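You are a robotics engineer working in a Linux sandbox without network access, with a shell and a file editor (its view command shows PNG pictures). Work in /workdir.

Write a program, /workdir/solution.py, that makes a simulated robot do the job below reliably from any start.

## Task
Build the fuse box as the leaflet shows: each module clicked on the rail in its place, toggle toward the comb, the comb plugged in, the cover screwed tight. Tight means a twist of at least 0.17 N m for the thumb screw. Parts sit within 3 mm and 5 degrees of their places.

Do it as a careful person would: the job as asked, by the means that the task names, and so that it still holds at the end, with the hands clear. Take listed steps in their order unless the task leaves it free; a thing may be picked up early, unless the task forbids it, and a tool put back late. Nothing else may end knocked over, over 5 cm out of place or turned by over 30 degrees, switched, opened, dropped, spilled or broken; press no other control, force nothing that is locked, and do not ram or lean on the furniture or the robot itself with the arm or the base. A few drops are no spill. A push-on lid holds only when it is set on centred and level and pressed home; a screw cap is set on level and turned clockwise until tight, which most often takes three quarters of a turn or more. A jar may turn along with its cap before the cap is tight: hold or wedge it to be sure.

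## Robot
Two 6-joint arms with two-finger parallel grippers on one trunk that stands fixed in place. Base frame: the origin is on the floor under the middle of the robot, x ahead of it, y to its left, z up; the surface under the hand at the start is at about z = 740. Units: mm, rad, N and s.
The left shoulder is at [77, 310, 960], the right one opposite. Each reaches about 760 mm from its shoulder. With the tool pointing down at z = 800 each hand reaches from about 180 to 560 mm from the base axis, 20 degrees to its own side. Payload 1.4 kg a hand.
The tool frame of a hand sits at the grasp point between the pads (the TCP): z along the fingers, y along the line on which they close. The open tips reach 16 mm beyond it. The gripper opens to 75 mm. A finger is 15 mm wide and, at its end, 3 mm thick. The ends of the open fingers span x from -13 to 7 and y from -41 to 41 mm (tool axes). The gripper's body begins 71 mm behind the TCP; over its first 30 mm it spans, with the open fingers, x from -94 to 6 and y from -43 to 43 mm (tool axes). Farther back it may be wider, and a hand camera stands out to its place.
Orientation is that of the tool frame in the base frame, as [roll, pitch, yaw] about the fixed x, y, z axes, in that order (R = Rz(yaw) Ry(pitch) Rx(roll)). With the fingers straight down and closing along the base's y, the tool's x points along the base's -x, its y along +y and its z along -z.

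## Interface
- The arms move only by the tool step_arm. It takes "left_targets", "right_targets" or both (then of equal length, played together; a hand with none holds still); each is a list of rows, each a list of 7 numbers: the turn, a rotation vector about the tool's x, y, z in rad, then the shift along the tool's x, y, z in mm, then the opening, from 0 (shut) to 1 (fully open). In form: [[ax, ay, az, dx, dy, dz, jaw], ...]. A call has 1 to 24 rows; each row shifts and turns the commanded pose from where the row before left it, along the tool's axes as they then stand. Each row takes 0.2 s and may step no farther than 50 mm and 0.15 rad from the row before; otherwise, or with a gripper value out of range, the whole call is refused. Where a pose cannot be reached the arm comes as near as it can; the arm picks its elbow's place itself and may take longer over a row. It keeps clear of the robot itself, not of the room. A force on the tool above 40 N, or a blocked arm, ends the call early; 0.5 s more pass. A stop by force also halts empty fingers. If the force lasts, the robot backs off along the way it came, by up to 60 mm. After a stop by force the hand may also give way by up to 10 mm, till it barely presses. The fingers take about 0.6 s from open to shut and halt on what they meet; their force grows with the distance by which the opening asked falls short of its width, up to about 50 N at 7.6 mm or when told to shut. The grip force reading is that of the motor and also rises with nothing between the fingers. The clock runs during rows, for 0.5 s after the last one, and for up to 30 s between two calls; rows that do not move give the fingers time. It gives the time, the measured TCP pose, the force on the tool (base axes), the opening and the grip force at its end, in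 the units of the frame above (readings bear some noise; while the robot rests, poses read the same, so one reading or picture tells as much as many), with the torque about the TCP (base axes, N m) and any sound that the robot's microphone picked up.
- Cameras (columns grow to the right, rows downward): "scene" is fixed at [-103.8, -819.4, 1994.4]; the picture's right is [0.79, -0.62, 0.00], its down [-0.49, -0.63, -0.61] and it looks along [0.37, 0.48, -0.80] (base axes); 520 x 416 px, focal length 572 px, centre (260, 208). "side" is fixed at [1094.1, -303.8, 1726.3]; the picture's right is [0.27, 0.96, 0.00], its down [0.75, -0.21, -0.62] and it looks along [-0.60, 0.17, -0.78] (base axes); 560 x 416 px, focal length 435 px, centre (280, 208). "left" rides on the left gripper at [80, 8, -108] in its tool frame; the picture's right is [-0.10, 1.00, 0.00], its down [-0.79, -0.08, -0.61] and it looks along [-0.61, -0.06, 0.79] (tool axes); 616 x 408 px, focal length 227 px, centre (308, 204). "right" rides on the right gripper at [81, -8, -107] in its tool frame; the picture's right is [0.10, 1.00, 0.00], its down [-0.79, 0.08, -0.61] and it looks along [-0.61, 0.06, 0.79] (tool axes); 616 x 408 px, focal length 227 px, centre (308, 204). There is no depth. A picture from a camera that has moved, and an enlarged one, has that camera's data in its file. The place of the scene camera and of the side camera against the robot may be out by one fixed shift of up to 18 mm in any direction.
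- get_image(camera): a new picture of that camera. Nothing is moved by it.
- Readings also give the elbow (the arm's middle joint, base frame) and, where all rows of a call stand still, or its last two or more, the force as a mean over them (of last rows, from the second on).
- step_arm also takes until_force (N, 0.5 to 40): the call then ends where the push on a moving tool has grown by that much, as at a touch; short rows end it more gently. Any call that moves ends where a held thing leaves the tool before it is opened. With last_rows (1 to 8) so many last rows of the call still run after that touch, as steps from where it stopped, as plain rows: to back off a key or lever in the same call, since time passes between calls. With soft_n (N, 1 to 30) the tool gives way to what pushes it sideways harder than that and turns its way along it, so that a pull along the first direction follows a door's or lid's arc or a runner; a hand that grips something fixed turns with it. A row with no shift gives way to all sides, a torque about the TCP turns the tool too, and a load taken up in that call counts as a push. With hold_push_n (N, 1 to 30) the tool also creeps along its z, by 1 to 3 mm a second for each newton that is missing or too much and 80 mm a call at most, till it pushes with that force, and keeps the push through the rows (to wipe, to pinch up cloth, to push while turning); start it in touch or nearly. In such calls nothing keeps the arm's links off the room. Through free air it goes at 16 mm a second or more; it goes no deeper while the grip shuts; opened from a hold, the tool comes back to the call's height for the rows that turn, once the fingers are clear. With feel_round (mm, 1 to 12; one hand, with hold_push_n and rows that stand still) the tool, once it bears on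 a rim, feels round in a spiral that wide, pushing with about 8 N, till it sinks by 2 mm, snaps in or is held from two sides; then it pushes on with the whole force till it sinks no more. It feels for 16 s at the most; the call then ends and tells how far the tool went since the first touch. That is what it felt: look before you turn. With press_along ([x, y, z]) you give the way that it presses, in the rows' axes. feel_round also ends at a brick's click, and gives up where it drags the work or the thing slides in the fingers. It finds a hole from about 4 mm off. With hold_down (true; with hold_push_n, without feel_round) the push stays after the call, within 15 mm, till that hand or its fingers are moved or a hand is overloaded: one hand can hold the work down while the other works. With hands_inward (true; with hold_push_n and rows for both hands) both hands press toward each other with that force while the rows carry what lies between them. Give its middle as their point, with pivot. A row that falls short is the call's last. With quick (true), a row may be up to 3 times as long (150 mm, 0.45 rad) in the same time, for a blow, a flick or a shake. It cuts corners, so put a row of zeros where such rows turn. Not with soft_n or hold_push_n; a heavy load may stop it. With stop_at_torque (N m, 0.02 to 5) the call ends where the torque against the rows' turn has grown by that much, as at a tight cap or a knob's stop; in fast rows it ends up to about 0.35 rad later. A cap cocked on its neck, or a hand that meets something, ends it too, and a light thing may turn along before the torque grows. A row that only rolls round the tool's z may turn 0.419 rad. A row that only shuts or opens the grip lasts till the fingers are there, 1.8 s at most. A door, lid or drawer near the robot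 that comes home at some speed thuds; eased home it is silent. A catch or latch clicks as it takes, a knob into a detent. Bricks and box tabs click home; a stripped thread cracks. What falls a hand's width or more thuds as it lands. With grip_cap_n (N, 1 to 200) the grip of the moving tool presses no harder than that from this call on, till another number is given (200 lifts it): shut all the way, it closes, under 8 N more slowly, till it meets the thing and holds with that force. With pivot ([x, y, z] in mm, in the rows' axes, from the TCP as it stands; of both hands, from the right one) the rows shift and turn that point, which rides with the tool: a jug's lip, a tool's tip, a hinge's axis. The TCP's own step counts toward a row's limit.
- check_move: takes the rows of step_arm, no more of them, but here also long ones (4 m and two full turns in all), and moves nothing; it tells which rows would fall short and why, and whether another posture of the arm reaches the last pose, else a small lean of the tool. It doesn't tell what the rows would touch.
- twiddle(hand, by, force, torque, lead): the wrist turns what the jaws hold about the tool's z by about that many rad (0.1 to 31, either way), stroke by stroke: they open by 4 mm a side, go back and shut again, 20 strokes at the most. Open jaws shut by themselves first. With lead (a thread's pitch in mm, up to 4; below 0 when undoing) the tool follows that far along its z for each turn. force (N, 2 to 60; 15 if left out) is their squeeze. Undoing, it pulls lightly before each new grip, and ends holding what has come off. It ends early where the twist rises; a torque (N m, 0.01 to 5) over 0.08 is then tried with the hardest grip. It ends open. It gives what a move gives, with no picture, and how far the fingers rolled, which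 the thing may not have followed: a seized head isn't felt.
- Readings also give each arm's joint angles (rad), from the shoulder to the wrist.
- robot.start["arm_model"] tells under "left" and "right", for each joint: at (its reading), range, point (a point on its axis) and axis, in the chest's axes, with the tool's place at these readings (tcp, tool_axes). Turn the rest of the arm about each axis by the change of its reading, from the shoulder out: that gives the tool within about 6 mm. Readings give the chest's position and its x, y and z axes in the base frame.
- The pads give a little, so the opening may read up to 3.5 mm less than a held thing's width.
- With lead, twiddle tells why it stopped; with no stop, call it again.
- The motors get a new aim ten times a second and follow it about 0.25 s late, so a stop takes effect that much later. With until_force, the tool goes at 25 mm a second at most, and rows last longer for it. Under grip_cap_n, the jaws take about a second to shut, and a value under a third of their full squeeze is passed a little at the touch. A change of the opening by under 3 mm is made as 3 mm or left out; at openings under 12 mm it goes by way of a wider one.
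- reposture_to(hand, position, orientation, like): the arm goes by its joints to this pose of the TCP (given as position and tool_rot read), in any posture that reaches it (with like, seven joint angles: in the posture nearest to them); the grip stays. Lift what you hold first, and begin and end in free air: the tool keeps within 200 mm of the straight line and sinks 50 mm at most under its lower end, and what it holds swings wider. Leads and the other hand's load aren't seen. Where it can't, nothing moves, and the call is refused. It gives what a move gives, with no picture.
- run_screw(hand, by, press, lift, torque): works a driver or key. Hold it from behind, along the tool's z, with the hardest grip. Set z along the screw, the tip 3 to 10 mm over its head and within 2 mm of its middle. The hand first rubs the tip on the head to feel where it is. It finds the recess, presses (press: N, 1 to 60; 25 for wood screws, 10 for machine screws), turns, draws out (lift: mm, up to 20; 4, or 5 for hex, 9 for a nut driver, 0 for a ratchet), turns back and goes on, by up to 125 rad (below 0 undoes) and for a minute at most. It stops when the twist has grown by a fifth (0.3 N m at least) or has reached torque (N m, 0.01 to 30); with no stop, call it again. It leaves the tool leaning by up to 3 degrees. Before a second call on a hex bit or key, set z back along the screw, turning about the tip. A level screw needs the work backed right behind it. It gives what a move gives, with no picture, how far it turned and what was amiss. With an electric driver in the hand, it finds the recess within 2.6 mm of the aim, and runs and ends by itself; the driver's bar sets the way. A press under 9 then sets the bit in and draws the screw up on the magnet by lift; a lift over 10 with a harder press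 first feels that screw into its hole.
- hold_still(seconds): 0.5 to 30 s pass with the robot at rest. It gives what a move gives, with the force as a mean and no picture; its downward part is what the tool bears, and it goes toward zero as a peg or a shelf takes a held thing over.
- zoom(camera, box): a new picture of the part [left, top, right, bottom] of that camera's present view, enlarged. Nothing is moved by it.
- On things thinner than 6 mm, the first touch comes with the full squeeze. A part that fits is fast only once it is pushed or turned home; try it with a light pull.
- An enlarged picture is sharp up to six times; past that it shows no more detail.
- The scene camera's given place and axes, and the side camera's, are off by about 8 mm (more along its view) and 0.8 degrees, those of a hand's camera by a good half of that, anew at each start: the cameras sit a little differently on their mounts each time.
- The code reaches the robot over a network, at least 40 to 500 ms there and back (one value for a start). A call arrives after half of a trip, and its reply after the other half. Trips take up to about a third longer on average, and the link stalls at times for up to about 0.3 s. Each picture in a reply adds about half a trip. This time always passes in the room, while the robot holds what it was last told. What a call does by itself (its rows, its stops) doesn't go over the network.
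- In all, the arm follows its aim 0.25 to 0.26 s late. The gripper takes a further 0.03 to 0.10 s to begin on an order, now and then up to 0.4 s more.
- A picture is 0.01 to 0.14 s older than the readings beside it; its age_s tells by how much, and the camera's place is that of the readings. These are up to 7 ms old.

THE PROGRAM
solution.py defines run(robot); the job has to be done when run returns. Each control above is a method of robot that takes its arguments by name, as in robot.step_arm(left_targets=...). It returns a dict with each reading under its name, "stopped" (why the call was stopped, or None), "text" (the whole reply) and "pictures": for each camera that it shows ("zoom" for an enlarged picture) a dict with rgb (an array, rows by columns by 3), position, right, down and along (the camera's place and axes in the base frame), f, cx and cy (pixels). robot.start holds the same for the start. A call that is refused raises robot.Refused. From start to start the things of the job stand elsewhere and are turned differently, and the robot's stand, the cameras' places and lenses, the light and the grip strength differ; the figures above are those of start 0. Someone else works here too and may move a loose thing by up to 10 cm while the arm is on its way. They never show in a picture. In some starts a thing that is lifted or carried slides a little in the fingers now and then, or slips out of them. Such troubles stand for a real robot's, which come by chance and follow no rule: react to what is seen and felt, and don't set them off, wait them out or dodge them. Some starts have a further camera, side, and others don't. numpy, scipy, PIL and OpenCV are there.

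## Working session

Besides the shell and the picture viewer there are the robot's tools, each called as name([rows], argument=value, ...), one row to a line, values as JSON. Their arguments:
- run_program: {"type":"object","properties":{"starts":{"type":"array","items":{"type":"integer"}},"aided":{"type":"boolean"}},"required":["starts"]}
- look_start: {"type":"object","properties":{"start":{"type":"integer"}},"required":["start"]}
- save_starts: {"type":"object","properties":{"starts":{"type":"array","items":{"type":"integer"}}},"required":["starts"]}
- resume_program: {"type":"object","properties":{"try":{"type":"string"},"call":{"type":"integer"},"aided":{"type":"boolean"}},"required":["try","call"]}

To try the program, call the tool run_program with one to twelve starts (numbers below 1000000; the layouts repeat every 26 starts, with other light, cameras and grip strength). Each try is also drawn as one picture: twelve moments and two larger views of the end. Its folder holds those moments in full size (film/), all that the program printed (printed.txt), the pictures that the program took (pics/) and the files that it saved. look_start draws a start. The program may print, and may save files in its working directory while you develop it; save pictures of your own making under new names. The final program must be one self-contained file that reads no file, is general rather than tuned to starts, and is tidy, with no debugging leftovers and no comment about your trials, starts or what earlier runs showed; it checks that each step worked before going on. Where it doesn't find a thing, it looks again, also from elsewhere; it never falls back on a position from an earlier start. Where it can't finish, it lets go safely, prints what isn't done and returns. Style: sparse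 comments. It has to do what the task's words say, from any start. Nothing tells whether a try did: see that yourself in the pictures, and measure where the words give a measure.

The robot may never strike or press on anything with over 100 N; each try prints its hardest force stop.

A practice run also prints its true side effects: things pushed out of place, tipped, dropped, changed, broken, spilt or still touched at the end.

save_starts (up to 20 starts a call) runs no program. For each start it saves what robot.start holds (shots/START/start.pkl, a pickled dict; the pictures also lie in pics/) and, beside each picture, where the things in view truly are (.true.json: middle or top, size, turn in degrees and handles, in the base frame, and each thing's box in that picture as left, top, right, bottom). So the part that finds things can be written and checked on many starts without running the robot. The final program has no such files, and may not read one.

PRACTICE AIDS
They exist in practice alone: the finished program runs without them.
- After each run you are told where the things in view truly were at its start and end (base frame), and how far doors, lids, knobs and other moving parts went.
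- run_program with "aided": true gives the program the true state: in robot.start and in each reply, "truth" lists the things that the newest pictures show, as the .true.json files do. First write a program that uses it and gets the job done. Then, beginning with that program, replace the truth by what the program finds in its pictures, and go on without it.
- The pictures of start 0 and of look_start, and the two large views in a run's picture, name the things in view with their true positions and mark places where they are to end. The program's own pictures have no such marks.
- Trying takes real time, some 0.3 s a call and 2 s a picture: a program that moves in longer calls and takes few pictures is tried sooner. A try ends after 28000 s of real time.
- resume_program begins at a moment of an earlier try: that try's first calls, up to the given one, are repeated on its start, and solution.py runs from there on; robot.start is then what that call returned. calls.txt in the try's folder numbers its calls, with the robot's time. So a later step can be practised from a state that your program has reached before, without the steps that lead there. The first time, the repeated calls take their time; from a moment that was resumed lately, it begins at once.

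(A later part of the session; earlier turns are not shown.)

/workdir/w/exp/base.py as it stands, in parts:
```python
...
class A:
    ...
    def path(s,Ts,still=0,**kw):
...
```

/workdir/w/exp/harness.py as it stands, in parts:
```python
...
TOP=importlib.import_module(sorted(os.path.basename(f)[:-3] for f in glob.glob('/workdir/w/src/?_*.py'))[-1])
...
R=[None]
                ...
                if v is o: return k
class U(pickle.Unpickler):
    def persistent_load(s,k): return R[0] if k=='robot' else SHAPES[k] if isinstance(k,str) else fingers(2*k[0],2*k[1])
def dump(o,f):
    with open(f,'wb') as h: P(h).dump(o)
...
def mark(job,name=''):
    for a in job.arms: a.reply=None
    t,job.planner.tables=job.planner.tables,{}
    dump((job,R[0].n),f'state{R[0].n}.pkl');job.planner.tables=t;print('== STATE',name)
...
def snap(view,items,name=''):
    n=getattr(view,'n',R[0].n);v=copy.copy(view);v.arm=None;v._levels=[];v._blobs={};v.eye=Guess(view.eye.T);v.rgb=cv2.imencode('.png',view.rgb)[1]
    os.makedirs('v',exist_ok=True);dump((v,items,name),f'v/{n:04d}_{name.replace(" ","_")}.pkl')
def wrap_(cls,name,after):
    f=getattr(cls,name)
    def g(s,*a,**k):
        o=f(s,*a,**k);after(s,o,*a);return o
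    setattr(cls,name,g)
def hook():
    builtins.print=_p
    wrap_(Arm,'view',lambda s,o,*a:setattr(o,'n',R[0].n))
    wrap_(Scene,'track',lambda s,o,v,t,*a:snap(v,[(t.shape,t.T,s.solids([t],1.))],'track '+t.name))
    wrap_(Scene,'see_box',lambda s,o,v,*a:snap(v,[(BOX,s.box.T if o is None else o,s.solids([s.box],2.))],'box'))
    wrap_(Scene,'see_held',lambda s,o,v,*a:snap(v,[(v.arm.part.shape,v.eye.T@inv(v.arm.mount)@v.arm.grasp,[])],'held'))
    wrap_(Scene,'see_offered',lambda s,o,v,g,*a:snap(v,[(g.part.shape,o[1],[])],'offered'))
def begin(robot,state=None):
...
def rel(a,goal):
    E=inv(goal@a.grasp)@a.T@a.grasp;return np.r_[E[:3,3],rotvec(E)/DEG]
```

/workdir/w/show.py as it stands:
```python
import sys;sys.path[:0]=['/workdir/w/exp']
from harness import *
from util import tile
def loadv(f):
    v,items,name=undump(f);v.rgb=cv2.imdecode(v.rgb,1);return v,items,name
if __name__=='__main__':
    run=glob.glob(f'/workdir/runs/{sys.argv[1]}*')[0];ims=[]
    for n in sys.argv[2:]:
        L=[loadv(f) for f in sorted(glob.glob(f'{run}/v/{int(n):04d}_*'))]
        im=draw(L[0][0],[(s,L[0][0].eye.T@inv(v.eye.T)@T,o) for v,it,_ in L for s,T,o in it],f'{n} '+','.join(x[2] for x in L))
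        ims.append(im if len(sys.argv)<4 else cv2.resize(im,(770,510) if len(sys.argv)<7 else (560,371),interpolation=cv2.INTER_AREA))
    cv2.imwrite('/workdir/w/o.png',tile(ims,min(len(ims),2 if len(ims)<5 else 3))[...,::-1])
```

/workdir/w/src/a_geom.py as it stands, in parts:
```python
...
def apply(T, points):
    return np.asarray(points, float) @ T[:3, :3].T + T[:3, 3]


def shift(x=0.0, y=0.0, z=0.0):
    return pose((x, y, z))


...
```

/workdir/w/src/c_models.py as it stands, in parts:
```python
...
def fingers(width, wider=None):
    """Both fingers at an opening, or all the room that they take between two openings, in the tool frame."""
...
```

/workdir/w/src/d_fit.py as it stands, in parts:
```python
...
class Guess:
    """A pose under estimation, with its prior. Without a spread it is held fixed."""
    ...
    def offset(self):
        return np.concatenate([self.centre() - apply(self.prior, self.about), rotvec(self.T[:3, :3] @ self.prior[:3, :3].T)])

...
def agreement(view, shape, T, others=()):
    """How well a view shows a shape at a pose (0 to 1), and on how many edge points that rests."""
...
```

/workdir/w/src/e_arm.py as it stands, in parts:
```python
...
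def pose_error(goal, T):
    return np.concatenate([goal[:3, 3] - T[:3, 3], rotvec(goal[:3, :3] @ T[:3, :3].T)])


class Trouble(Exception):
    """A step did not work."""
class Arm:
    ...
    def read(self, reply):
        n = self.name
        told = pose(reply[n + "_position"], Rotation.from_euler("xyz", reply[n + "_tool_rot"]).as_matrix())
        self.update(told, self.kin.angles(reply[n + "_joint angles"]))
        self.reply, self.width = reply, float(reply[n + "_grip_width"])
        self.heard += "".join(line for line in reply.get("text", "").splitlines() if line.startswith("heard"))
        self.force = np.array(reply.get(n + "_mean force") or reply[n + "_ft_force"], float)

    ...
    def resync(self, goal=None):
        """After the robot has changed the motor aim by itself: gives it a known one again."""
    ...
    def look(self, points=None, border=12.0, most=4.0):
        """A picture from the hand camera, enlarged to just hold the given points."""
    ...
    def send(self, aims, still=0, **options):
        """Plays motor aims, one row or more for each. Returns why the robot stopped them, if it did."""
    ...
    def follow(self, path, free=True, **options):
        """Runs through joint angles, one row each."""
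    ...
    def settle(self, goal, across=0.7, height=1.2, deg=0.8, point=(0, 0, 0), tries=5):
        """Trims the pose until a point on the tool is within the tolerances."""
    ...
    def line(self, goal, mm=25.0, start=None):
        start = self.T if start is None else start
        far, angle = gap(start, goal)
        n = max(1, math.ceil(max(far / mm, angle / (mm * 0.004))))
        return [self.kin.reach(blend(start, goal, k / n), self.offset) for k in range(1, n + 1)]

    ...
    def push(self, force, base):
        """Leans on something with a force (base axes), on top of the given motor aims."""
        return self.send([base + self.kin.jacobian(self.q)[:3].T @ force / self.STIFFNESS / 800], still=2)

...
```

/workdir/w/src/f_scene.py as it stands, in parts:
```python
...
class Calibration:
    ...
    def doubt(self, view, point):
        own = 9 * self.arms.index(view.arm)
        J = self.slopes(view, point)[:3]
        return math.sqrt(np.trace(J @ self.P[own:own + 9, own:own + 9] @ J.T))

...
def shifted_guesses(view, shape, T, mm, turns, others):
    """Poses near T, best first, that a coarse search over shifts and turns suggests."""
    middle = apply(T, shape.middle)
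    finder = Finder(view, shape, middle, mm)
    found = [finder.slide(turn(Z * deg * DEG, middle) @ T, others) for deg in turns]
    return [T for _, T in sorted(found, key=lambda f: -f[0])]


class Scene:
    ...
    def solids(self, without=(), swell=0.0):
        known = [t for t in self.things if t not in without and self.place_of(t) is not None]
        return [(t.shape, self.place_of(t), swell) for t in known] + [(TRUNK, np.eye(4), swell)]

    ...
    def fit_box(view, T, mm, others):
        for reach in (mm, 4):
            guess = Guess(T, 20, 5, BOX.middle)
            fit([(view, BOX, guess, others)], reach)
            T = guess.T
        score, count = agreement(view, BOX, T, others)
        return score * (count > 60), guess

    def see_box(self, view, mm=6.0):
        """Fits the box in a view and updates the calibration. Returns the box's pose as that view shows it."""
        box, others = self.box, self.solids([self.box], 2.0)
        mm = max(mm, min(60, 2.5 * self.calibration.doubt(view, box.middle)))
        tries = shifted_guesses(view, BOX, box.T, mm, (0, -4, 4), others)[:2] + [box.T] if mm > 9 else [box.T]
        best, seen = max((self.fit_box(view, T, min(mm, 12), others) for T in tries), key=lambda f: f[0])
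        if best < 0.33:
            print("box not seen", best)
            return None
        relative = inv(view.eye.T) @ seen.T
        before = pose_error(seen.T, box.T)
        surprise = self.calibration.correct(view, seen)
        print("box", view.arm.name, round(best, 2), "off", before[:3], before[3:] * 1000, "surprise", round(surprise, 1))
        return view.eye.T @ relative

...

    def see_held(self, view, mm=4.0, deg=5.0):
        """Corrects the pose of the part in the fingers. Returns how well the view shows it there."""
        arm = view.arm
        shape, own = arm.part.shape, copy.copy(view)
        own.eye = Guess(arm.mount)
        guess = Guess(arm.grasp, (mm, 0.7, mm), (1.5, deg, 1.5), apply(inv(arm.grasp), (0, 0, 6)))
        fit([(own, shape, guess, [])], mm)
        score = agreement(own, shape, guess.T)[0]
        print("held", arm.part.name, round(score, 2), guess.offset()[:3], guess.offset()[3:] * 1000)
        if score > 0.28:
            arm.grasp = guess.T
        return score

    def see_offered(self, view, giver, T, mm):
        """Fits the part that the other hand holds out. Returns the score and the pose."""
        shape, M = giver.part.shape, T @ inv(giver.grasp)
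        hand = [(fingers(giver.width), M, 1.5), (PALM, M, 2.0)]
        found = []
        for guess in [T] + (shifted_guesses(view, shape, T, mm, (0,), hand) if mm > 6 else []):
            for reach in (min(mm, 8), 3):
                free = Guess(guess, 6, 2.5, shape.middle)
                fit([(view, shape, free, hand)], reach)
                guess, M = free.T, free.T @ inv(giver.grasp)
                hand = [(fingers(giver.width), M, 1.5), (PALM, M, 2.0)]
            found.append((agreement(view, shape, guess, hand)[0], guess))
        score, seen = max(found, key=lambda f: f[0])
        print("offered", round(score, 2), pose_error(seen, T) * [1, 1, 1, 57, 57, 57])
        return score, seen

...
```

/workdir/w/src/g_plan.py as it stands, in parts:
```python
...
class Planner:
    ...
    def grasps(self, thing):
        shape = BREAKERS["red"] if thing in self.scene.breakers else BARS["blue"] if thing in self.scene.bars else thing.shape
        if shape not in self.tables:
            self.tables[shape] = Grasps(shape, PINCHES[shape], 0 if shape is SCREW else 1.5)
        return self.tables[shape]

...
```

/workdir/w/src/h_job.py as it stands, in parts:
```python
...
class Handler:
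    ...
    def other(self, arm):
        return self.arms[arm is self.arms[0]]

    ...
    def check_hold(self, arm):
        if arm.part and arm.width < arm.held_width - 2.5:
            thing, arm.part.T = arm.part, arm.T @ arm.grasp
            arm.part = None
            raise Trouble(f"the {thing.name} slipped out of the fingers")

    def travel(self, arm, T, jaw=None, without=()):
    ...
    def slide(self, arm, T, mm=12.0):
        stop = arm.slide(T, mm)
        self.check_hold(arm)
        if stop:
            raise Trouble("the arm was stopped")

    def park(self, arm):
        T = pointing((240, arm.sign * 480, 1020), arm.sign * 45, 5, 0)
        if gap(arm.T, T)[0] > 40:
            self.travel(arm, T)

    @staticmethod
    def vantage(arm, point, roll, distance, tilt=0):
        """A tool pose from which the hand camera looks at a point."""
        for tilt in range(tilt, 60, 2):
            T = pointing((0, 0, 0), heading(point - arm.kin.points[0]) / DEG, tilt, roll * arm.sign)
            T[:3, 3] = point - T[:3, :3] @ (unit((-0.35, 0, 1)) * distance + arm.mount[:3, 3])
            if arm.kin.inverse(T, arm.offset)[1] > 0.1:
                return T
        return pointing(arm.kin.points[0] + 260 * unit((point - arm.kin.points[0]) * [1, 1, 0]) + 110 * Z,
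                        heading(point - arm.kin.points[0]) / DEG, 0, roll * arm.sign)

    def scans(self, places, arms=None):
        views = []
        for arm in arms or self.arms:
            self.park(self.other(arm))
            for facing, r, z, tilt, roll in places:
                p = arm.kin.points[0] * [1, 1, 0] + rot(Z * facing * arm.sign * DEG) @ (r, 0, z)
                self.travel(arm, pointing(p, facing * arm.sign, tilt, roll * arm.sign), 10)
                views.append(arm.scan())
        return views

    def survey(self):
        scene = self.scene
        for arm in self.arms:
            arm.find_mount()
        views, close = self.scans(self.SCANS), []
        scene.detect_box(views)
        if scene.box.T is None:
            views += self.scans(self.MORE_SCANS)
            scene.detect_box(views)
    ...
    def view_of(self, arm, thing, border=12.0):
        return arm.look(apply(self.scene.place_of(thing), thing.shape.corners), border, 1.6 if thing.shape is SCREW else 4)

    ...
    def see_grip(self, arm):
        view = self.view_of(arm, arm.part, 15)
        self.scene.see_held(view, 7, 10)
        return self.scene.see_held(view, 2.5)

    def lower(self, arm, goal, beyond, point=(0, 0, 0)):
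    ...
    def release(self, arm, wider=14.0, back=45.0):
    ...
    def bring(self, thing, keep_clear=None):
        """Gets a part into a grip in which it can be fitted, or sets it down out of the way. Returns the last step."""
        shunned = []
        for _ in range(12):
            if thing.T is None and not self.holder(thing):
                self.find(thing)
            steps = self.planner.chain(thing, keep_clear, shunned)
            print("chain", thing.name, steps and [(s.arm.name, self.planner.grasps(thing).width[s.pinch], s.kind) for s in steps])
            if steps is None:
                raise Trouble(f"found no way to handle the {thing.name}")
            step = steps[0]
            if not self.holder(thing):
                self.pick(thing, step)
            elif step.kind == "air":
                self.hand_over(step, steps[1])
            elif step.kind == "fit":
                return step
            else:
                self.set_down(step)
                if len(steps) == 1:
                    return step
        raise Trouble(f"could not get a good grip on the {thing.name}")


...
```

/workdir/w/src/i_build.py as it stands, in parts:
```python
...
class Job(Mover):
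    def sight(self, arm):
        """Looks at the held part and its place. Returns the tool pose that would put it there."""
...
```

resume_program(try="017_start0", call=340)

```text
start 0: the program crashed; ended at 464 s after 0 calls; force stops 0; side effects: fb bar0 is still touched; picture: runs/019_start0/film.png
truly, at the start (base frame, mm): fuse box middle [613.0, -129.0, 785.0], turned -88.0 degrees; neutral bar middle [628.0, 413.0, 754.0], turned -138.0 degrees; earth bar middle [695.0, 91.0, 754.0], turned -92.0 degrees; busbar comb middle [425.0, -260.0, 756.0], turned -73.0 degrees; fuse box cover middle [596.0, -546.0, 785.0], turned -93.0 degrees; earth leakage module middle [581.0, 152.0, 766.0], turned -97.0 degrees; rail breaker middle [405.0, 229.0, 792.0], turned -97.0 degrees; rail breaker middle [422.0, 372.0, 792.0], turned -97.0 degrees; rail breaker middle [527.0, 263.0, 792.0], turned -97.0 degrees; rail breaker middle [521.0, 215.0, 792.0], turned -97.0 degrees; rail breaker middle [417.0, 324.0, 792.0], turned -97.0 degrees; rail breaker middle [411.0, 277.0, 792.0], turned -97.0 degrees; thumb screw middle [383.0, -149.0, 755.0], turned -94.0 degrees; thumb screw middle [314.0, -272.0, 755.0], turned 6.0 degrees; cover board middle [516.0, -450.0, 754.0], turned -93.0 degrees; breaker board middle [508.0, 289.0, 749.0], turned -97.0 degrees
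truly, at the end (base frame, mm): fuse box middle [338.0, 2.0, 785.0], turned -91.0 degrees; neutral bar middle [620.0, 412.0, 795.0], turned -139.0 degrees; earth bar middle [695.0, 91.0, 754.0], turned -92.0 degrees; busbar comb middle [294.0, -363.0, 749.0], turned 59.0 degrees; fuse box cover middle [596.0, -546.0, 785.0], turned -93.0 degrees; earth leakage module middle [581.0, 152.0, 766.0], turned -97.0 degrees; rail breaker middle [405.0, 229.0, 792.0], turned -97.0 degrees; rail breaker middle [422.0, 372.0, 792.0], turned -97.0 degrees; rail breaker middle [527.0, 263.0, 792.0], turned -97.0 degrees; rail breaker middle [521.0, 215.0, 792.0], turned -97.0 degrees; rail breaker middle [417.0, 324.0, 792.0], turned -97.0 degrees; rail breaker middle [411.0, 277.0, 792.0], turned -97.0 degrees; thumb screw middle [288.0, -465.0, 752.0], turned -11.0 degrees; thumb screw middle [314.0, -272.0, 755.0], turned 6.0 degrees; breaker board middle [508.0, 289.0, 749.0], turned -97.0 degrees; cover board middle [516.0, -450.0, 754.0], turned -93.0 degrees
[0] Traceback (most recent call last):
[0]   File "<frozen runpy>", line 203, in _run_module_as_main
[0]   File "<frozen runpy>", line 88, in _run_code
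[0]   File "solution.py", line 4, in run
    J=begin(robot,'017_start0/state340');S=J.scene;a=J.arms[0];th=S.bars[0]
[0]   File "/workdir/w/exp/harness.py", line 70, in begin
    job,R[0].n=undump('/workdir/runs/'+state+'.pkl');job.__class__=Job
               ~~~~~~^^^^^^^^^^^^^^^^^^^^^^^^^^^^^^^
[0]   File "/workdir/w/exp/harness.py", line 35, in undump
    def undump(f): return U(open(f,'rb')).load()
                          ~~~~~~~~~~~~~~~~~~~~^^
[0] AttributeError: Can't get attribute 'Job' on <module 'h_job' from '/workdir/w/src/h_job.py'>
```

```bash
cd /workdir/w; python - <<'E'
p='exp/harness.py';s=open(p).read()
s=s.replace("class U(pickle.Unpickler):\n","class U(pickle.Unpickler):\n    def find_class(s,m,n): return getattr(TOP,n) if m[1:2]=='_' else super().find_class(m,n)\n")
open(p,'w').write(s)
E
cd exp; python -c "
from harness import *
class F: start={'t':0};Refused=0
J=begin(F,'017_start0/state340');print(J.scene.bars[0].goal)"
```

```text
[340] [[  1.   0.   0. -46.]
 [  0.   1.   0.  58.]
 [  0.   0.   1.  22.]
 [  0.   0.   0.   1.]]
```

resume_program(try="017_start0", call=340)

```text
start 0: the program ran to its end; ended at 514 s after 44 calls; force stops 0; side effects: none; picture: runs/020_start0/film.png
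truly, at the start (base frame, mm): fuse box middle [613.0, -129.0, 785.0], turned -88.0 degrees; neutral bar middle [628.0, 413.0, 754.0], turned -138.0 degrees; earth bar middle [695.0, 91.0, 754.0], turned -92.0 degrees; busbar comb middle [425.0, -260.0, 756.0], turned -73.0 degrees; fuse box cover middle [596.0, -546.0, 785.0], turned -93.0 degrees; earth leakage module middle [581.0, 152.0, 766.0], turned -97.0 degrees; rail breaker middle [405.0, 229.0, 792.0], turned -97.0 degrees; rail breaker middle [422.0, 372.0, 792.0], turned -97.0 degrees; rail breaker middle [527.0, 263.0, 792.0], turned -97.0 degrees; rail breaker middle [521.0, 215.0, 792.0], turned -97.0 degrees; rail breaker middle [417.0, 324.0, 792.0], turned -97.0 degrees; rail breaker middle [411.0, 277.0, 792.0], turned -97.0 degrees; thumb screw middle [383.0, -149.0, 755.0], turned -94.0 degrees; thumb screw middle [314.0, -272.0, 755.0], turned 6.0 degrees; cover board middle [516.0, -450.0, 754.0], turned -93.0 degrees; breaker board middle [508.0, 289.0, 749.0], turned -97.0 degrees
truly, at the end (base frame, mm): fuse box middle [338.0, 2.0, 785.0], turned -91.0 degrees; neutral bar middle [398.0, 46.0, 776.0], turned 89.0 degrees; earth bar middle [695.0, 91.0, 754.0], turned -92.0 degrees; busbar comb middle [294.0, -363.0, 749.0], turned 59.0 degrees; fuse box cover middle [596.0, -546.0, 785.0], turned -93.0 degrees; earth leakage module middle [581.0, 152.0, 766.0], turned -97.0 degrees; rail breaker middle [405.0, 229.0, 792.0], turned -97.0 degrees; rail breaker middle [422.0, 372.0, 792.0], turned -97.0 degrees; rail breaker middle [527.0, 263.0, 792.0], turned -97.0 degrees; rail breaker middle [521.0, 215.0, 792.0], turned -97.0 degrees; rail breaker middle [417.0, 324.0, 792.0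], turned -97.0 degrees; rail breaker middle [411.0, 277.0, 792.0], turned -97.0 degrees; thumb screw middle [288.0, -465.0, 752.0], turned -11.0 degrees; thumb screw middle [314.0, -272.0, 755.0], turned 6.0 degrees; breaker board middle [508.0, 289.0, 749.0], turned -97.0 degrees; cover board middle [516.0, -450.0, 754.0], turned -93.0 degrees
[340] chain blue bar [('left', np.float64(11.9), np.str_('fit'))]
[343] held blue bar 0.56 [ 0.2 -0.  -0.4] [-0.1  3.3 -3.5]
[343] held blue bar 0.55 [ 0.  0. -0.] [-0. -1. -0.]
[344] box left 0.61 off [-0.   0.7 -1.5] [-5.4 10.   0.1] surprise 1.2
[345] local [-0.2  0.2  0.2] [ 0.7 -1.2  0.5] (0.6147039837147165, 142)
[345] held blue bar 0.57 [-0.  -0.   0.1] [-0.5  2.7  0.8]
[348] box left 0.58 off [-0.1 -0.7 -0.5] [-8.   4.7  3.6] surprise 1.0
[349] local [-0.2  0.3 -0.1] [ 1.4  0.9 -1.4] (0.5561985668564613, 77)
[349] held blue bar 0.54 [ 0.6  0.1 -0.8] [ 4.   3.4 -4.1]
[349] aligned [ 1.4 -2.5  0.8 -0.6 -0.8 -0.2]
[355] box left 0.6 off [-0.2 -0.1 -0. ] [-5.6  4.8  0.7] surprise 0.7
[356] local [-0.3  0.2 -0.1] [ 1.3  0.4 -1.4] (0.5599063070482914, 72)
[356] held blue bar 0.55 [ 0.5 -0.  -0.6] [1.1 4.  0.7]
[356] aligned [ 1.3 -1.3  0.4 -0.5 -0.4  1. ]
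[359] box left 0.6 off [-0.3 -0.2 -0.1] [-3.6  3.3  1.9] surprise 0.5
[360] local [-0.3  0.2 -0.1] [ 0.9  0.8 -1.6] (0.5971319781012777, 75)
[360] held blue bar 0.54 [-0.6 -0.   0.8] [-2.2 -2.9 -0.9]
[360] aligned [ 0.8  0.7  0.5 -0.  -0.5 -0.2]
[366] box left 0.58 off [-0.2 -0.5  0.1] [-4.5  2.9  1.7] surprise 0.5
[367] local [-0.3  0.4 -0.2] [ 1.6  0.7 -1.6] (0.5710221979215029, 80)
[367] held blue bar 0.55 [ 1.3  0.1 -1.7] [-0.8  8.7  1.1]
[367] aligned [ 1.3 -3.6 -0.2 -0.8 -0.6 -0. ]
[367] == STATE over socket
[368] 8 [-0.1  0.4  8.6 -0.1  0.1 -0. ] [1.  2.  4.4]
[369] 5 [-0.   0.5  8.3 -0.   0.1 -0. ] [2.  0.9 7.1]
[370] 2 [-0.2  0.3  7.2 -0.   0.1 -0. ] [1.4 1.2 5.6]
[371] -1 [-0.2  0.2  2.   0.1 -0.  -0. ] [0.2 0.1 6.9]
[372] F 6 [-0.6 -0.5  0.6 -0.1  0.1 -0. ] [ 1.2 -0.2 13.9]
[373] F 12 [-1.2 -0.6 -0.9 -0.1  0.2  0. ] [ 0.1  0.9 21.1]
[374] F 20 [-4.2 -4.7 -7.4 -0.7  0.7  0. ] [ 0.9  0.5 29.2]
[375] STOP left stopped in row 3 (left hand): the arm was blocked; the commanded pose is now the measured one
[376] reposture_to ['stops so far: 1']
[376] F 28 [-0.4  0.2  1.1  0.3 -0.1  0. ] [0.9 0.3 1.3]
[377] box left 0.57 off [-1.5 -1.1 -0.6] [-1.3  2.1 -3.6] surprise 0.8
[378] local [-0.2  0.1 -0. ] [ 1.1  0.5 -1.3] (0.5773452935041402, 62)
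[378] held blue bar 0.46 [-0.1  0.   0. ] [-12.1  19.3   4.3]
[378] [-2.4  0.6  1.7  0.9  0.9  0.4]
[384] box left 0.54 off [ 0.6  0.9 -0.1] [0.3 0.6 0.3] surprise 0.5
[384] track blue bar 0.57 [ 0.2 -0.8 -1.9] z 761.7
[384] [ 0.7  0.2 -0. ] [0.1 0.3 0.4]
```

```bash
cd /workdir/w; python show.py 020 343 367 378 384
```

```text
(no output)
```

View /workdir/w/o.png

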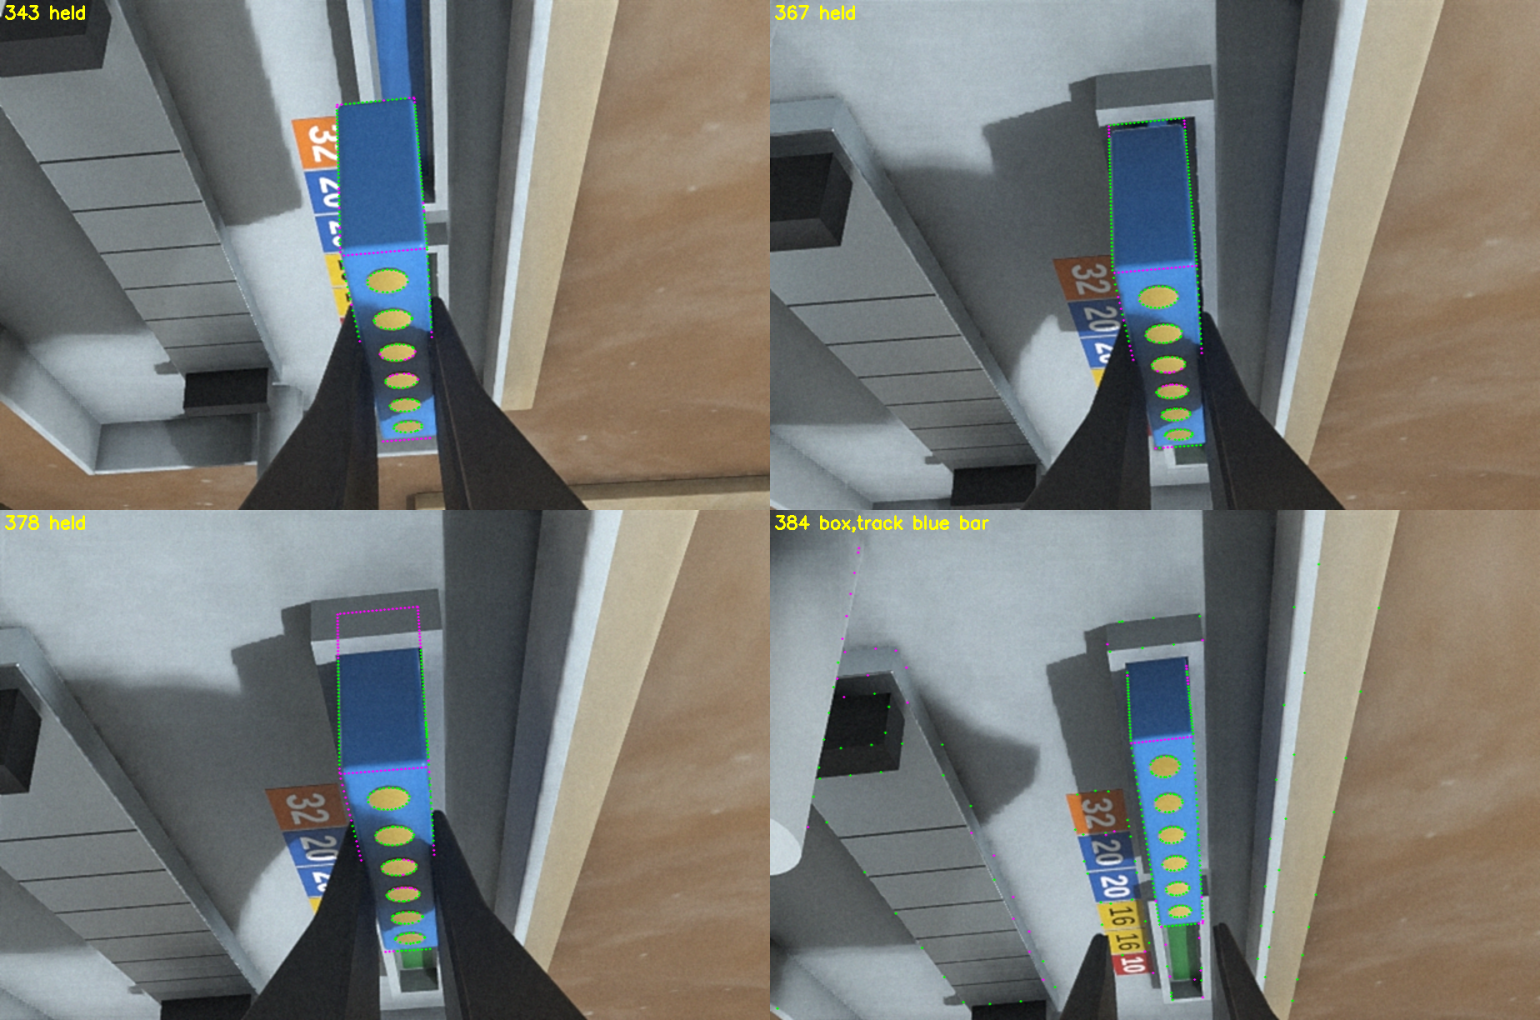

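```bash
cd /workdir; cat > solution.py <<'E'
import sys;sys.path[:0]=['/workdir/w/exp']
from harness import *
def run(robot):
    J=begin(robot,'020_start0/state367');S=J.scene;a=J.arms[0];th=S.bars[0]
    J.slide(a,shift(z=50)@a.T);J.see_grip(a);g0=a.grasp.copy();S.see_held=lambda *a:0
    for off in ((1.5,0),(0,1.5),(-1.2,-1.2),(2.5,2),(-2,1)):
        goal=J.sight(a);J.slide(a,shift(z=13)@goal,8);a.settle(shift(z=11)@goal);goal=J.sight(a);G=shift(*off)@goal;a.settle(shift(z=11)@G,.5)
        a.follow(a.line(shift(z=7)@G,1.5,start=shift(z=11)@G),free=False);print('OFF',off,rel(a,goal),a.force);t=R[0].t
        r=R[0].step_arm(left_targets=[[0,0,0,0,0,0,0]]*3,hold_push_n=10,feel_round=4);a.read(r);print(round(R[0].t-t,1),r['stopped'],[l for l in r['text'].splitlines() if not l.startswith(('t:','left','right','chest'))],rel(a,goal),a.force)
        a.resync();print(rel(a,goal));J.slide(a,shift(z=30)@a.T,5)
E
```

```text
(no output)
```

resume_program(try="020_start0", call=367)

```text
start 0: the program crashed; ended at 589 s after 49 calls; force stops 0; side effects: fb bar0 is still touched; picture: runs/021_start0/film.png
truly, at the start (base frame, mm): fuse box middle [613.0, -129.0, 785.0], turned -88.0 degrees; neutral bar middle [628.0, 413.0, 754.0], turned -138.0 degrees; earth bar middle [695.0, 91.0, 754.0], turned -92.0 degrees; busbar comb middle [425.0, -260.0, 756.0], turned -73.0 degrees; fuse box cover middle [596.0, -546.0, 785.0], turned -93.0 degrees; earth leakage module middle [581.0, 152.0, 766.0], turned -97.0 degrees; rail breaker middle [405.0, 229.0, 792.0], turned -97.0 degrees; rail breaker middle [422.0, 372.0, 792.0], turned -97.0 degrees; rail breaker middle [527.0, 263.0, 792.0], turned -97.0 degrees; rail breaker middle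 [521.0, 215.0, 792.0], turned -97.0 degrees; rail breaker middle [417.0, 324.0, 792.0], turned -97.0 degrees; rail breaker middle [411.0, 277.0, 792.0], turned -97.0 degrees; thumb screw middle [383.0, -149.0, 755.0], turned -94.0 degrees; thumb screw middle [314.0, -272.0, 755.0], turned 6.0 degrees; cover board middle [516.0, -450.0, 754.0], turned -93.0 degrees; breaker board middle [508.0, 289.0, 749.0], turned -97.0 degrees
truly, at the end (base frame, mm): fuse box middle [338.0, -9.0, 785.0], turned -92.0 degrees; neutral bar middle [397.0, 43.0, 786.0], turned 88.0 degrees; earth bar middle [695.0, 91.0, 754.0], turned -92.0 degrees; busbar comb middle [294.0, -363.0, 749.0], turned 59.0 degrees; fuse box cover middle [596.0, -546.0, 785.0], turned -93.0 degrees; earth leakage module middle [581.0, 152.0, 766.0], turned -97.0 degrees; rail breaker middle [405.0, 229.0, 792.0], turned -97.0 degrees; rail breaker middle [422.0, 372.0, 792.0], turned -97.0 degrees; rail breaker middle [527.0, 263.0, 792.0], turned -97.0 degrees; rail breaker middle [521.0, 215.0, 792.0], turned -97.0 degrees; rail breaker middle [417.0, 324.0, 792.0], turned -97.0 degrees; rail breaker middle [411.0, 277.0, 792.0], turned -97.0 degrees; thumb screw middle [288.0, -465.0, 752.0], turned -11.0 degrees; thumb screw middle [314.0, -272.0, 755.0], turned 6.0 degrees; breaker board middle [508.0, 289.0, 749.0], turned -97.0 degrees; cover board middle [516.0, -450.0, 754.0], turned -93.0 degrees
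.2  0.8 -1.4] (0.5877181405203269, 78)
[378] OFF (1.5, 0) [-0.2  0.6  7.4 -0.1 -0.  -0.1] [-0.8 -0.8  3.7]
[379] 18.0 None ['the left tool went since the first touch: [-0.4, -0.5, -0.5]'] [ 1.9  0.7 -0.5  0.5 -1.1  0.6] [-1.8  3.  11.3]
[380] reposture_to []
[380] [ 1.9  0.6 -0.3  0.5 -1.1  0.6]
[382] box left 0.64 off [-0.4 -0.5  0.3] [ 0.7  0.6 -2. ] surprise 0.4
[383] local [-0.2  0.1  0. ] [-0.8  0.3 -0. ] (0.6004079884090058, 116)
[390] box left 0.6 off [-0.7 -0.6  0. ] [-5.   3.9  0.6] surprise 0.6
[391] local [-0.2  0.3 -0. ] [ 1.8  0.4 -1.1] (0.5915338939079225, 84)
[395] OFF (0, 1.5) [-1.3 -0.1  7.3 -0.2 -0.1  0.1] [-1.1 -0.9  4.1]
[396] 18.1 None ['the left tool went since the first touch: [-0.3, 0.1, -0.2]'] [ 1.9  1.  -0.4 -0.  -0.7  0.6] [-1.8  5.  10.8]
[397] reposture_to []
[397] [ 1.7  0.6 -0.3 -0.1 -0.6  0.5]
[399] box left 0.63 off [-0.4 -0.7  0.4] [-0.1  0.8 -1.3] surprise 0.4
[400] local [-0.2  0.1  0.1] [ 0.3 -0.1 -0.7] (0.6056997476859509, 117)
[403] box left 0.59 off [ 0.  -0.  -0.2] [-3.9  2.3  2.2] surprise 0.5
[404] local [-0.2  0.2 -0. ] [ 1.5  0.5 -1.2] (0.5723304835478151, 83)
[407] OFF (-1.2, -1.2) [ 1.2 -2.1  8.8 -0.  -0.1 -0.1] [-0.6  1.3  5.2]
[408] 11.2 stopped in row 3 (left hand): it sank and bears again, or is held from two sides; the commanded pose is now the measured one ['the left tool went since the first touch: [-0.3, -10.7, -0.4]', 'stopped in row 3 (left hand): it sank and bears again, or is held from two sides; the commanded pose is now the measured one'] [13.7  0.2  7.7  1.9  0.3 -0.1] [-1.1  6.2 10. ]
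[409] reposture_to []
[409] [13.6  0.3  7.7  1.9  0.3 -0.1]
[411] box left 0.38 off [ 0.3 -2.3  1.1] [ -9.    1.3 -15.6] surprise 1.5
[412] local [-0.1 -0.8 -0.2] [ 0.6 -0.3  0.8] (0.35164715111546485, 134)
[416] box not seen 0.26
[416] Traceback (most recent call last):
[416]   File "<frozen runpy>", line 203, in _run_module_as_main
[416]   File "<frozen runpy>", line 88, in _run_code
[416]   File "solution.py", line 7, in run
    goal=J.sight(a);J.slide(a,shift(z=13)@goal,8);a.settle(shift(z=11)@goal);goal=J.sight(a);G=shift(*off)@goal;a.settle(shift(z=11)@G,.5)
                                                                                  ~~~~~~~^^^
[416]   File "/workdir/w/src/i_build.py", line 11, in sight
    raise Trouble("the box was not seen")
[416] e_arm.Trouble: the box was not seen
```

```bash
cd /workdir/w; python - <<'E'
p='src/f_scene.py';s=open(p).read()
old=s[s.index('        mm = max(mm, min(60, 2.5'):s.index('            print("box not seen"')]
new='''        best, seen = 0.0, None
        for mm in (max(mm, min(60, 2.5 * self.calibration.doubt(view, box.middle))), 45):
            tries = shifted_guesses(view, BOX, box.T, mm, (0, -4, 4), others)[:2] + [box.T] if mm > 9 else [box.T]
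            best, seen = max([(best, seen)] + [self.fit_box(view, T, min(mm, 12), others) for T in tries], key=lambda f: f[0])
            if best > 0.47:
                break
        if best < 0.35:
'''
s=s.replace(old,new)
old=s[s.index('    def see_held'):s.index('    def see_offered')]
new='''    @staticmethod
    def see_held(view):
        """Corrects the pose of the part in the fingers. Returns how well the view shows it there."""
        arm = view.arm
        shape, own = arm.part.shape, copy.copy(view)
        own.eye = Guess(arm.mount)
        before = agreement(own, shape, arm.grasp)[0]
        found = [(before + 0.035, arm.grasp)]
        for mm in (3, 8):
            T = arm.grasp
            for reach in (mm, 2):
                guess = Guess(T, (mm, 0.7, mm), (1.5, 1.5 * mm, 1.5), apply(inv(T), (0, 0, 6)))
                fit([(own, shape, guess, [])], reach)
                T = guess.T
            found.append((agreement(own, shape, T)[0] - mm / 500, T))
        score, T = max(found, key=lambda f: f[0])
        print("held", arm.part.name, before, score, pose_error(T, arm.grasp) * [1, 1, 1, 57, 57, 57])
        if score > 0.28:
            arm.grasp = T
        return score

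'''
s=s.replace(old,new);open(p,'w').write(s)
p='src/h_job.py';s=open(p).read()
s=s.replace('''        view = self.view_of(arm, arm.part, 15)
        self.scene.see_held(view, 7, 10)
        return self.scene.see_held(view, 2.5)
''','''        return self.scene.see_held(self.view_of(arm, arm.part, 15))
''').replace('''print("chain", thing.name, steps and [(s.arm.name, self.planner.grasps(thing).width[s.pinch], s.kind) for s in steps])''','''print("chain", thing.name, steps and [f"{s.arm.name} {self.planner.grasps(thing).width[s.pinch]} {s.kind}" for s in steps])''')
open(p,'w').write(s)
p='exp/harness.py';s=open(p).read()
s=s.replace("""    wrap_(Scene,'see_held',lambda s,o,v,*a:snap(v,[(v.arm.part.shape,v.eye.T@inv(v.arm.mount)@v.arm.grasp,[])],'held'))""","""    f=Scene.see_held
    def g(v):
        o=f(v);snap(v,[(v.arm.part.shape,v.eye.T@inv(v.arm.mount)@v.arm.grasp,[])],'held');return o
    Scene.see_held=staticmethod(g)""")
open(p,'w').write(s)
E
cat > src/i_build.py <<'E'
from h_job import *

# ---------------------------------------------------------------- the job

class Job(Mover):
    def sight(self, arm):
        """Looks at the held part and its place. Returns the tool pose that would put it there."""
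        scene, thing = self.scene, arm.part
        B = scene.see_box(arm.look())
        if B is None:
            raise Trouble("the box was not seen")
        view = arm.look(np.vstack([apply(T, thing.shape.corners) for T in (B @ thing.goal, arm.T @ arm.grasp)]), 14,
                        1.8 if thing.shape is SCREW else 3.0)
        scene.see_held(view)
        seen = Guess(B, 1.0, 0.15, apply(thing.goal, thing.shape.middle))
        fit([(view, BOX, seen, scene.solids([scene.box], 1.0))], 2)
        return min((seen.T @ thing.goal @ S @ inv(arm.grasp) for S in thing.spins), key=lambda T: gap(T, arm.T)[1])

    @staticmethod
    def miss(arm, goal):
        """Where the held part is against its place: shift and turn in base axes."""
        return pose_error(arm.T @ arm.grasp, goal @ arm.grasp)

    def align(self, arm, goal, height, aside=(0, 0, 0), tolerance=0.6):
        """Brings the held part to a height over its place, by sight. Returns the tool pose that puts it there."""
        lift = shift(z=height) @ shift(*aside)
        for _ in range(4):
            arm.settle(lift @ goal, tolerance, 1.0, 0.6, arm.grasp[:3, 3], tries=4)
            goal = self.sight(arm)
            miss = self.miss(arm, lift @ goal)
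            print("aligned", height, miss * [1, 1, 1, 57, 57, 57])
            if np.abs(miss[:2]).max() < 1.6 * tolerance and np.abs(miss[3:]).max() < 1.0 * DEG:
                break
        return goal

    def approach(self, step, height, aside=(0, 0, 0)):
        arm = step.arm
        self.park(self.other(arm))
        self.travel(arm, shift(z=height + 30) @ step.end @ inv(arm.grasp))
        self.see_grip(arm)
        goal = self.sight(arm)
        self.slide(arm, shift(z=height + 1) @ shift(*aside) @ goal, 8)
        return goal

    def feed(self, arm, goal, rim, bottom=-3.0):
        """Lowers the held part in short steps until it is borne. Returns its height over its place."""
        wanted = self.miss(arm, goal)[2]
        while wanted > bottom:
            wanted -= 2.0
            arm.follow(arm.line(shift(z=wanted) @ goal, 3), free=wanted > rim)
            self.check_hold(arm)
            print("  feed", wanted, self.miss(arm, goal) * [1, 1, 1, 57, 57, 57], arm.force)
            if self.miss(arm, goal)[2] > wanted + 5:
                break
        return self.miss(arm, goal)[2]

    def press(self, arm, goal, forces, depth=-99.0):
        """Pushes down ever harder until something clicks or the part is low enough."""
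        base, arm.heard = arm.aim, ""
        for force in forces:
            stop = arm.push(-force * Z, base)
            print("  press", force, self.miss(arm, goal) * [1, 1, 1, 57, 57, 57], arm.force)
            if stop or arm.heard or self.miss(arm, goal)[2] < depth:
                break
        if not stop:
            arm.send([base])
        return bool(arm.heard)

    def enter(self, arm, goal, rim, depth):
        """Gets the held part past the rim of its place, down to a depth."""
        for _ in range(6):
            goal = self.align(arm, goal, rim + 3.5)
            if self.feed(arm, goal, rim) > depth:
                self.press(arm, goal, (4, 8), depth)
            if self.miss(arm, goal)[2] < depth:
                return goal
            self.slide(arm, shift(z=rim + 4) @ goal, 3)
        raise Trouble(f"the {arm.part.name} would not go into its place")

    def inspect(self, arm, thing):
        """Where a part is against its place, as the arm's camera shows both."""
        scene = self.scene
        B = scene.see_box(arm.look())
        view = self.view_of(arm, thing, 20)
        guess = Guess(B @ thing.goal, 3, 2, thing.shape.middle)
        others = scene.solids([thing], 0.0)
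        fit([(view, thing.shape, guess, others)], 5)
        score = agreement(view, thing.shape, guess.T, others)[0]
        print("inspect", thing.name, score, guess.offset() * [1, 1, 1, 57, 57, 57])
        snap(view, [(thing.shape, guess.T, others)], "inspect")

    def fit_bar(self, step):
        arm, thing, rim = step.arm, step.arm.part, SOCKET_TOP - FLOOR
        goal = self.enter(arm, self.approach(step, rim + 4), rim, 4)
        self.press(arm, goal, (5, 10))
        self.release(arm, 8)
        thing.seated = True
        self.inspect(arm, thing)

    def fit_module(self, step):
        arm, thing, rim = step.arm, step.arm.part, RAIL_TOP - SEAT
        aside = 2.5 * self.scene.box.T[:3, 0]
        if thing is self.scene.module:
            goal = self.approach(step, 26, aside)
        else:
            goal = self.align(arm, self.approach(step, 80, aside), 80, aside, 1.0)
            self.slide(arm, shift(z=26) @ shift(*aside) @ goal, 6)
        goal = self.align(arm, goal, 25)
        self.slide(arm, shift(z=rim + 5) @ goal, 3)
        goal = self.enter(arm, goal, rim, 4)
        print("click", self.press(arm, goal, (8, 13, 18, 23, 28, 33)))
        self.release(arm, 8)
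        thing.seated = True
        self.inspect(arm, thing)
E
sed -i 's/^def hook():/def hook():\n    builtins.snap=snap/' exp/harness.py
cd /workdir; cat > solution.py <<'E'
import sys;sys.path[:0]=['/workdir/w/exp']
from harness import *
def run(robot):
    J=begin(robot,'017_start0/state340');S=J.scene
    for th in S.bars: J.fit_bar(J.bring(th));mark(J,th.name)
    for th in [S.module]+S.breakers[:2]:
        st=J.bring(th);mark(J,'holding');J.fit_module(st);mark(J,th.name)
E
```

```text
(no output)
```

resume_program(try="017_start0", call=340)

```text
start 0: the program crashed; ended at 644 s after 138 calls; force stops 0; side effects: fb rcd is still touched; picture: runs/022_start0/film.png
truly, at the start (base frame, mm): fuse box middle [613.0, -129.0, 785.0], turned -88.0 degrees; neutral bar middle [628.0, 413.0, 754.0], turned -138.0 degrees; earth bar middle [695.0, 91.0, 754.0], turned -92.0 degrees; busbar comb middle [425.0, -260.0, 756.0], turned -73.0 degrees; fuse box cover middle [596.0, -546.0, 785.0], turned -93.0 degrees; earth leakage module middle [581.0, 152.0, 766.0], turned -97.0 degrees; rail breaker middle [405.0, 229.0, 792.0], turned -97.0 degrees; rail breaker middle [422.0, 372.0, 792.0], turned -97.0 degrees; rail breaker middle [527.0, 263.0, 792.0], turned -97.0 degrees; rail breaker middle [521.0, 215.0, 792.0], turned -97.0 degrees; rail breaker middle [417.0, 324.0, 792.0], turned -97.0 degrees; rail breaker middle [411.0, 277.0, 792.0], turned -97.0 degrees; thumb screw middle [383.0, -149.0, 755.0], turned -94.0 degrees; thumb screw middle [314.0, -272.0, 755.0], turned 6.0 degrees; cover board middle [516.0, -450.0, 754.0], turned -93.0 degrees; breaker board middle [508.0, 289.0, 749.0], turned -97.0 degrees
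truly, at the end (base frame, mm): fuse box middle [338.0, 2.0, 785.0], turned -91.0 degrees; neutral bar middle [398.0, 46.0, 776.0], turned 89.0 degrees; earth bar middle [395.0, -45.0, 776.0], turned -91.0 degrees; busbar comb middle [294.0, -363.0, 749.0], turned 59.0 degrees; fuse box cover middle [596.0, -546.0, 785.0], turned -93.0 degrees; earth leakage module middle [342.0, -3.0, 978.0], turned 166.0 degrees; rail breaker middle [405.0, 229.0, 792.0], turned -97.0 degrees; rail breaker middle [422.0, 372.0, 792.0], turned -97.0 degrees; rail breaker middle [527.0, 263.0, 792.0], turned -97.0 degrees; rail breaker middle [521.0, 215.0, 792.0], turned -97.0 degrees; rail breaker middle [417.0, 324.0, 792.0], turned -97.0 degrees; rail breaker middle [411.0, 277.0, 792.0], turned -97.0 degrees; thumb screw middle [288.0, -465.0, 752.0], turned -11.0 degrees; thumb screw middle [314.0, -272.0, 755.0], turned 6.0 degrees; breaker board middle [508.0, 289.0, 749.0], turned -97.0 degrees
-0.5] surprise 0.6
[426] held green bar 0.6 0.64 [0. 0. 0. 0. 0. 0.]
[426] aligned 11.7 [-1.2  1.8 -1.4 -0.   0.2 -0.1]
[427]   feed 8.28 [1.1 0.3 6.3 0.2 0.  0.2] [-8.   9.1 -0.3]
[428]   feed 6.28 [ 1.7 -0.4  7.2  0.  -0.1  0.2] [  9.8 -11.7  -1.5]
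[429]   feed 4.28 [ 1.3  0.1  6.7 -0.1 -0.2  0.2] [ 11.9 -12.4  -1.2]
[430]   feed 2.28 [ 1.1  0.3  5.  -0.1 -0.2  0.2] [-0.3 -0.5  5.6]
[431]   feed 0.28 [ 1.2  0.2  5.  -0.1 -0.2  0.2] [-0.7 -1.   4.3]
[432]   feed -1.72 [ 0.5  0.1 -0.  -0.1 -0.   0.2] [ 1.6 -3.   5.7]
[433]   feed -3.72 [ 0.8 -0.1 -0.5 -0.1 -0.   0.2] [ 6.9 -6.9  6.7]
[434]   press 5 [ 0.6  0.  -1.9 -0.1  0.   0.2] [ 5.6 -7.1 12.4]
[435]   press 10 [-0.5  0.7 -3.9 -0.   0.2  0.2] [ 4.3 -4.9 17.1]
[442] box left 0.61 off [-0.2 -0.   0.8] [-3.   6.2 -1.4] surprise 0.6
[443] inspect green bar 0.7 [ 0.1  1.4  1.9  1.7 -1.3  0.2]
[443] == STATE green bar
[443] chain earth leakage module ['left 50.0 air', 'right 44.8 stand', 'right 44.8 fit']
[445] track earth leakage module 0.67 [-0.4 -2.3 -2.2] z 738.2
[447] track earth leakage module 0.67 [-0.3 -0.2 -1.1] z 737.1
[453] at grasp [ 0.3 -0.4 -0.9 -0.  -0.  -0.1]
[454] closed earth leakage module 50.2 of 50.0
[457] held earth leakage module 0.18 0.57 [-0.5 -0.3 -0.5 -0.1 -0.1  0.3]
[457] chain earth leakage module ['left 50.0 air', 'right 44.8 stand', 'right 44.8 fit']
[460] held earth leakage module 0.78 0.82 [0. 0. 0. 0. 0. 0.]
[463] offered 0.46 [ 1.6 -1.7  1.   1.6  0.1 -0.7]
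[465] offered 0.43 [-0.4  0.3  0.4  0.1  0.1  0. ]
[472] closed earth leakage module 44.5 of 44.8
[478] held earth leakage module 0.24 0.46 [ 1.   0.1  0.1 -0.1 -0.1  0. ]
[478] Traceback (most recent call last):
[478]   File "<frozen runpy>", line 203, in _run_module_as_main
[478]   File "<frozen runpy>", line 88, in _run_code
[478]   File "solution.py", line 7, in run
    st=J.bring(th);mark(J,'holding');J.fit_module(st);mark(J,th.name)
[478]   File "/workdir/w/src/h_job.py", line 235, in bring
    self.hand_over(step, steps[1])
    ~~~~~~~~~~~~~~^^^^^^^^^^^^^^^^
[478]   File "/workdir/w/src/h_job.py", line 219, in hand_over
    self.park(giver)
    ~~~~~~~~~^^^^^^^
[478]   File "/workdir/w/src/h_job.py", line 48, in park
    self.travel(arm, T)
    ~~~~~~~~~~~^^^^^^^^
[478]   File "/workdir/w/src/h_job.py", line 33, in travel
    raise Trouble("found no free way")
[478] e_arm.Trouble: found no free way
```

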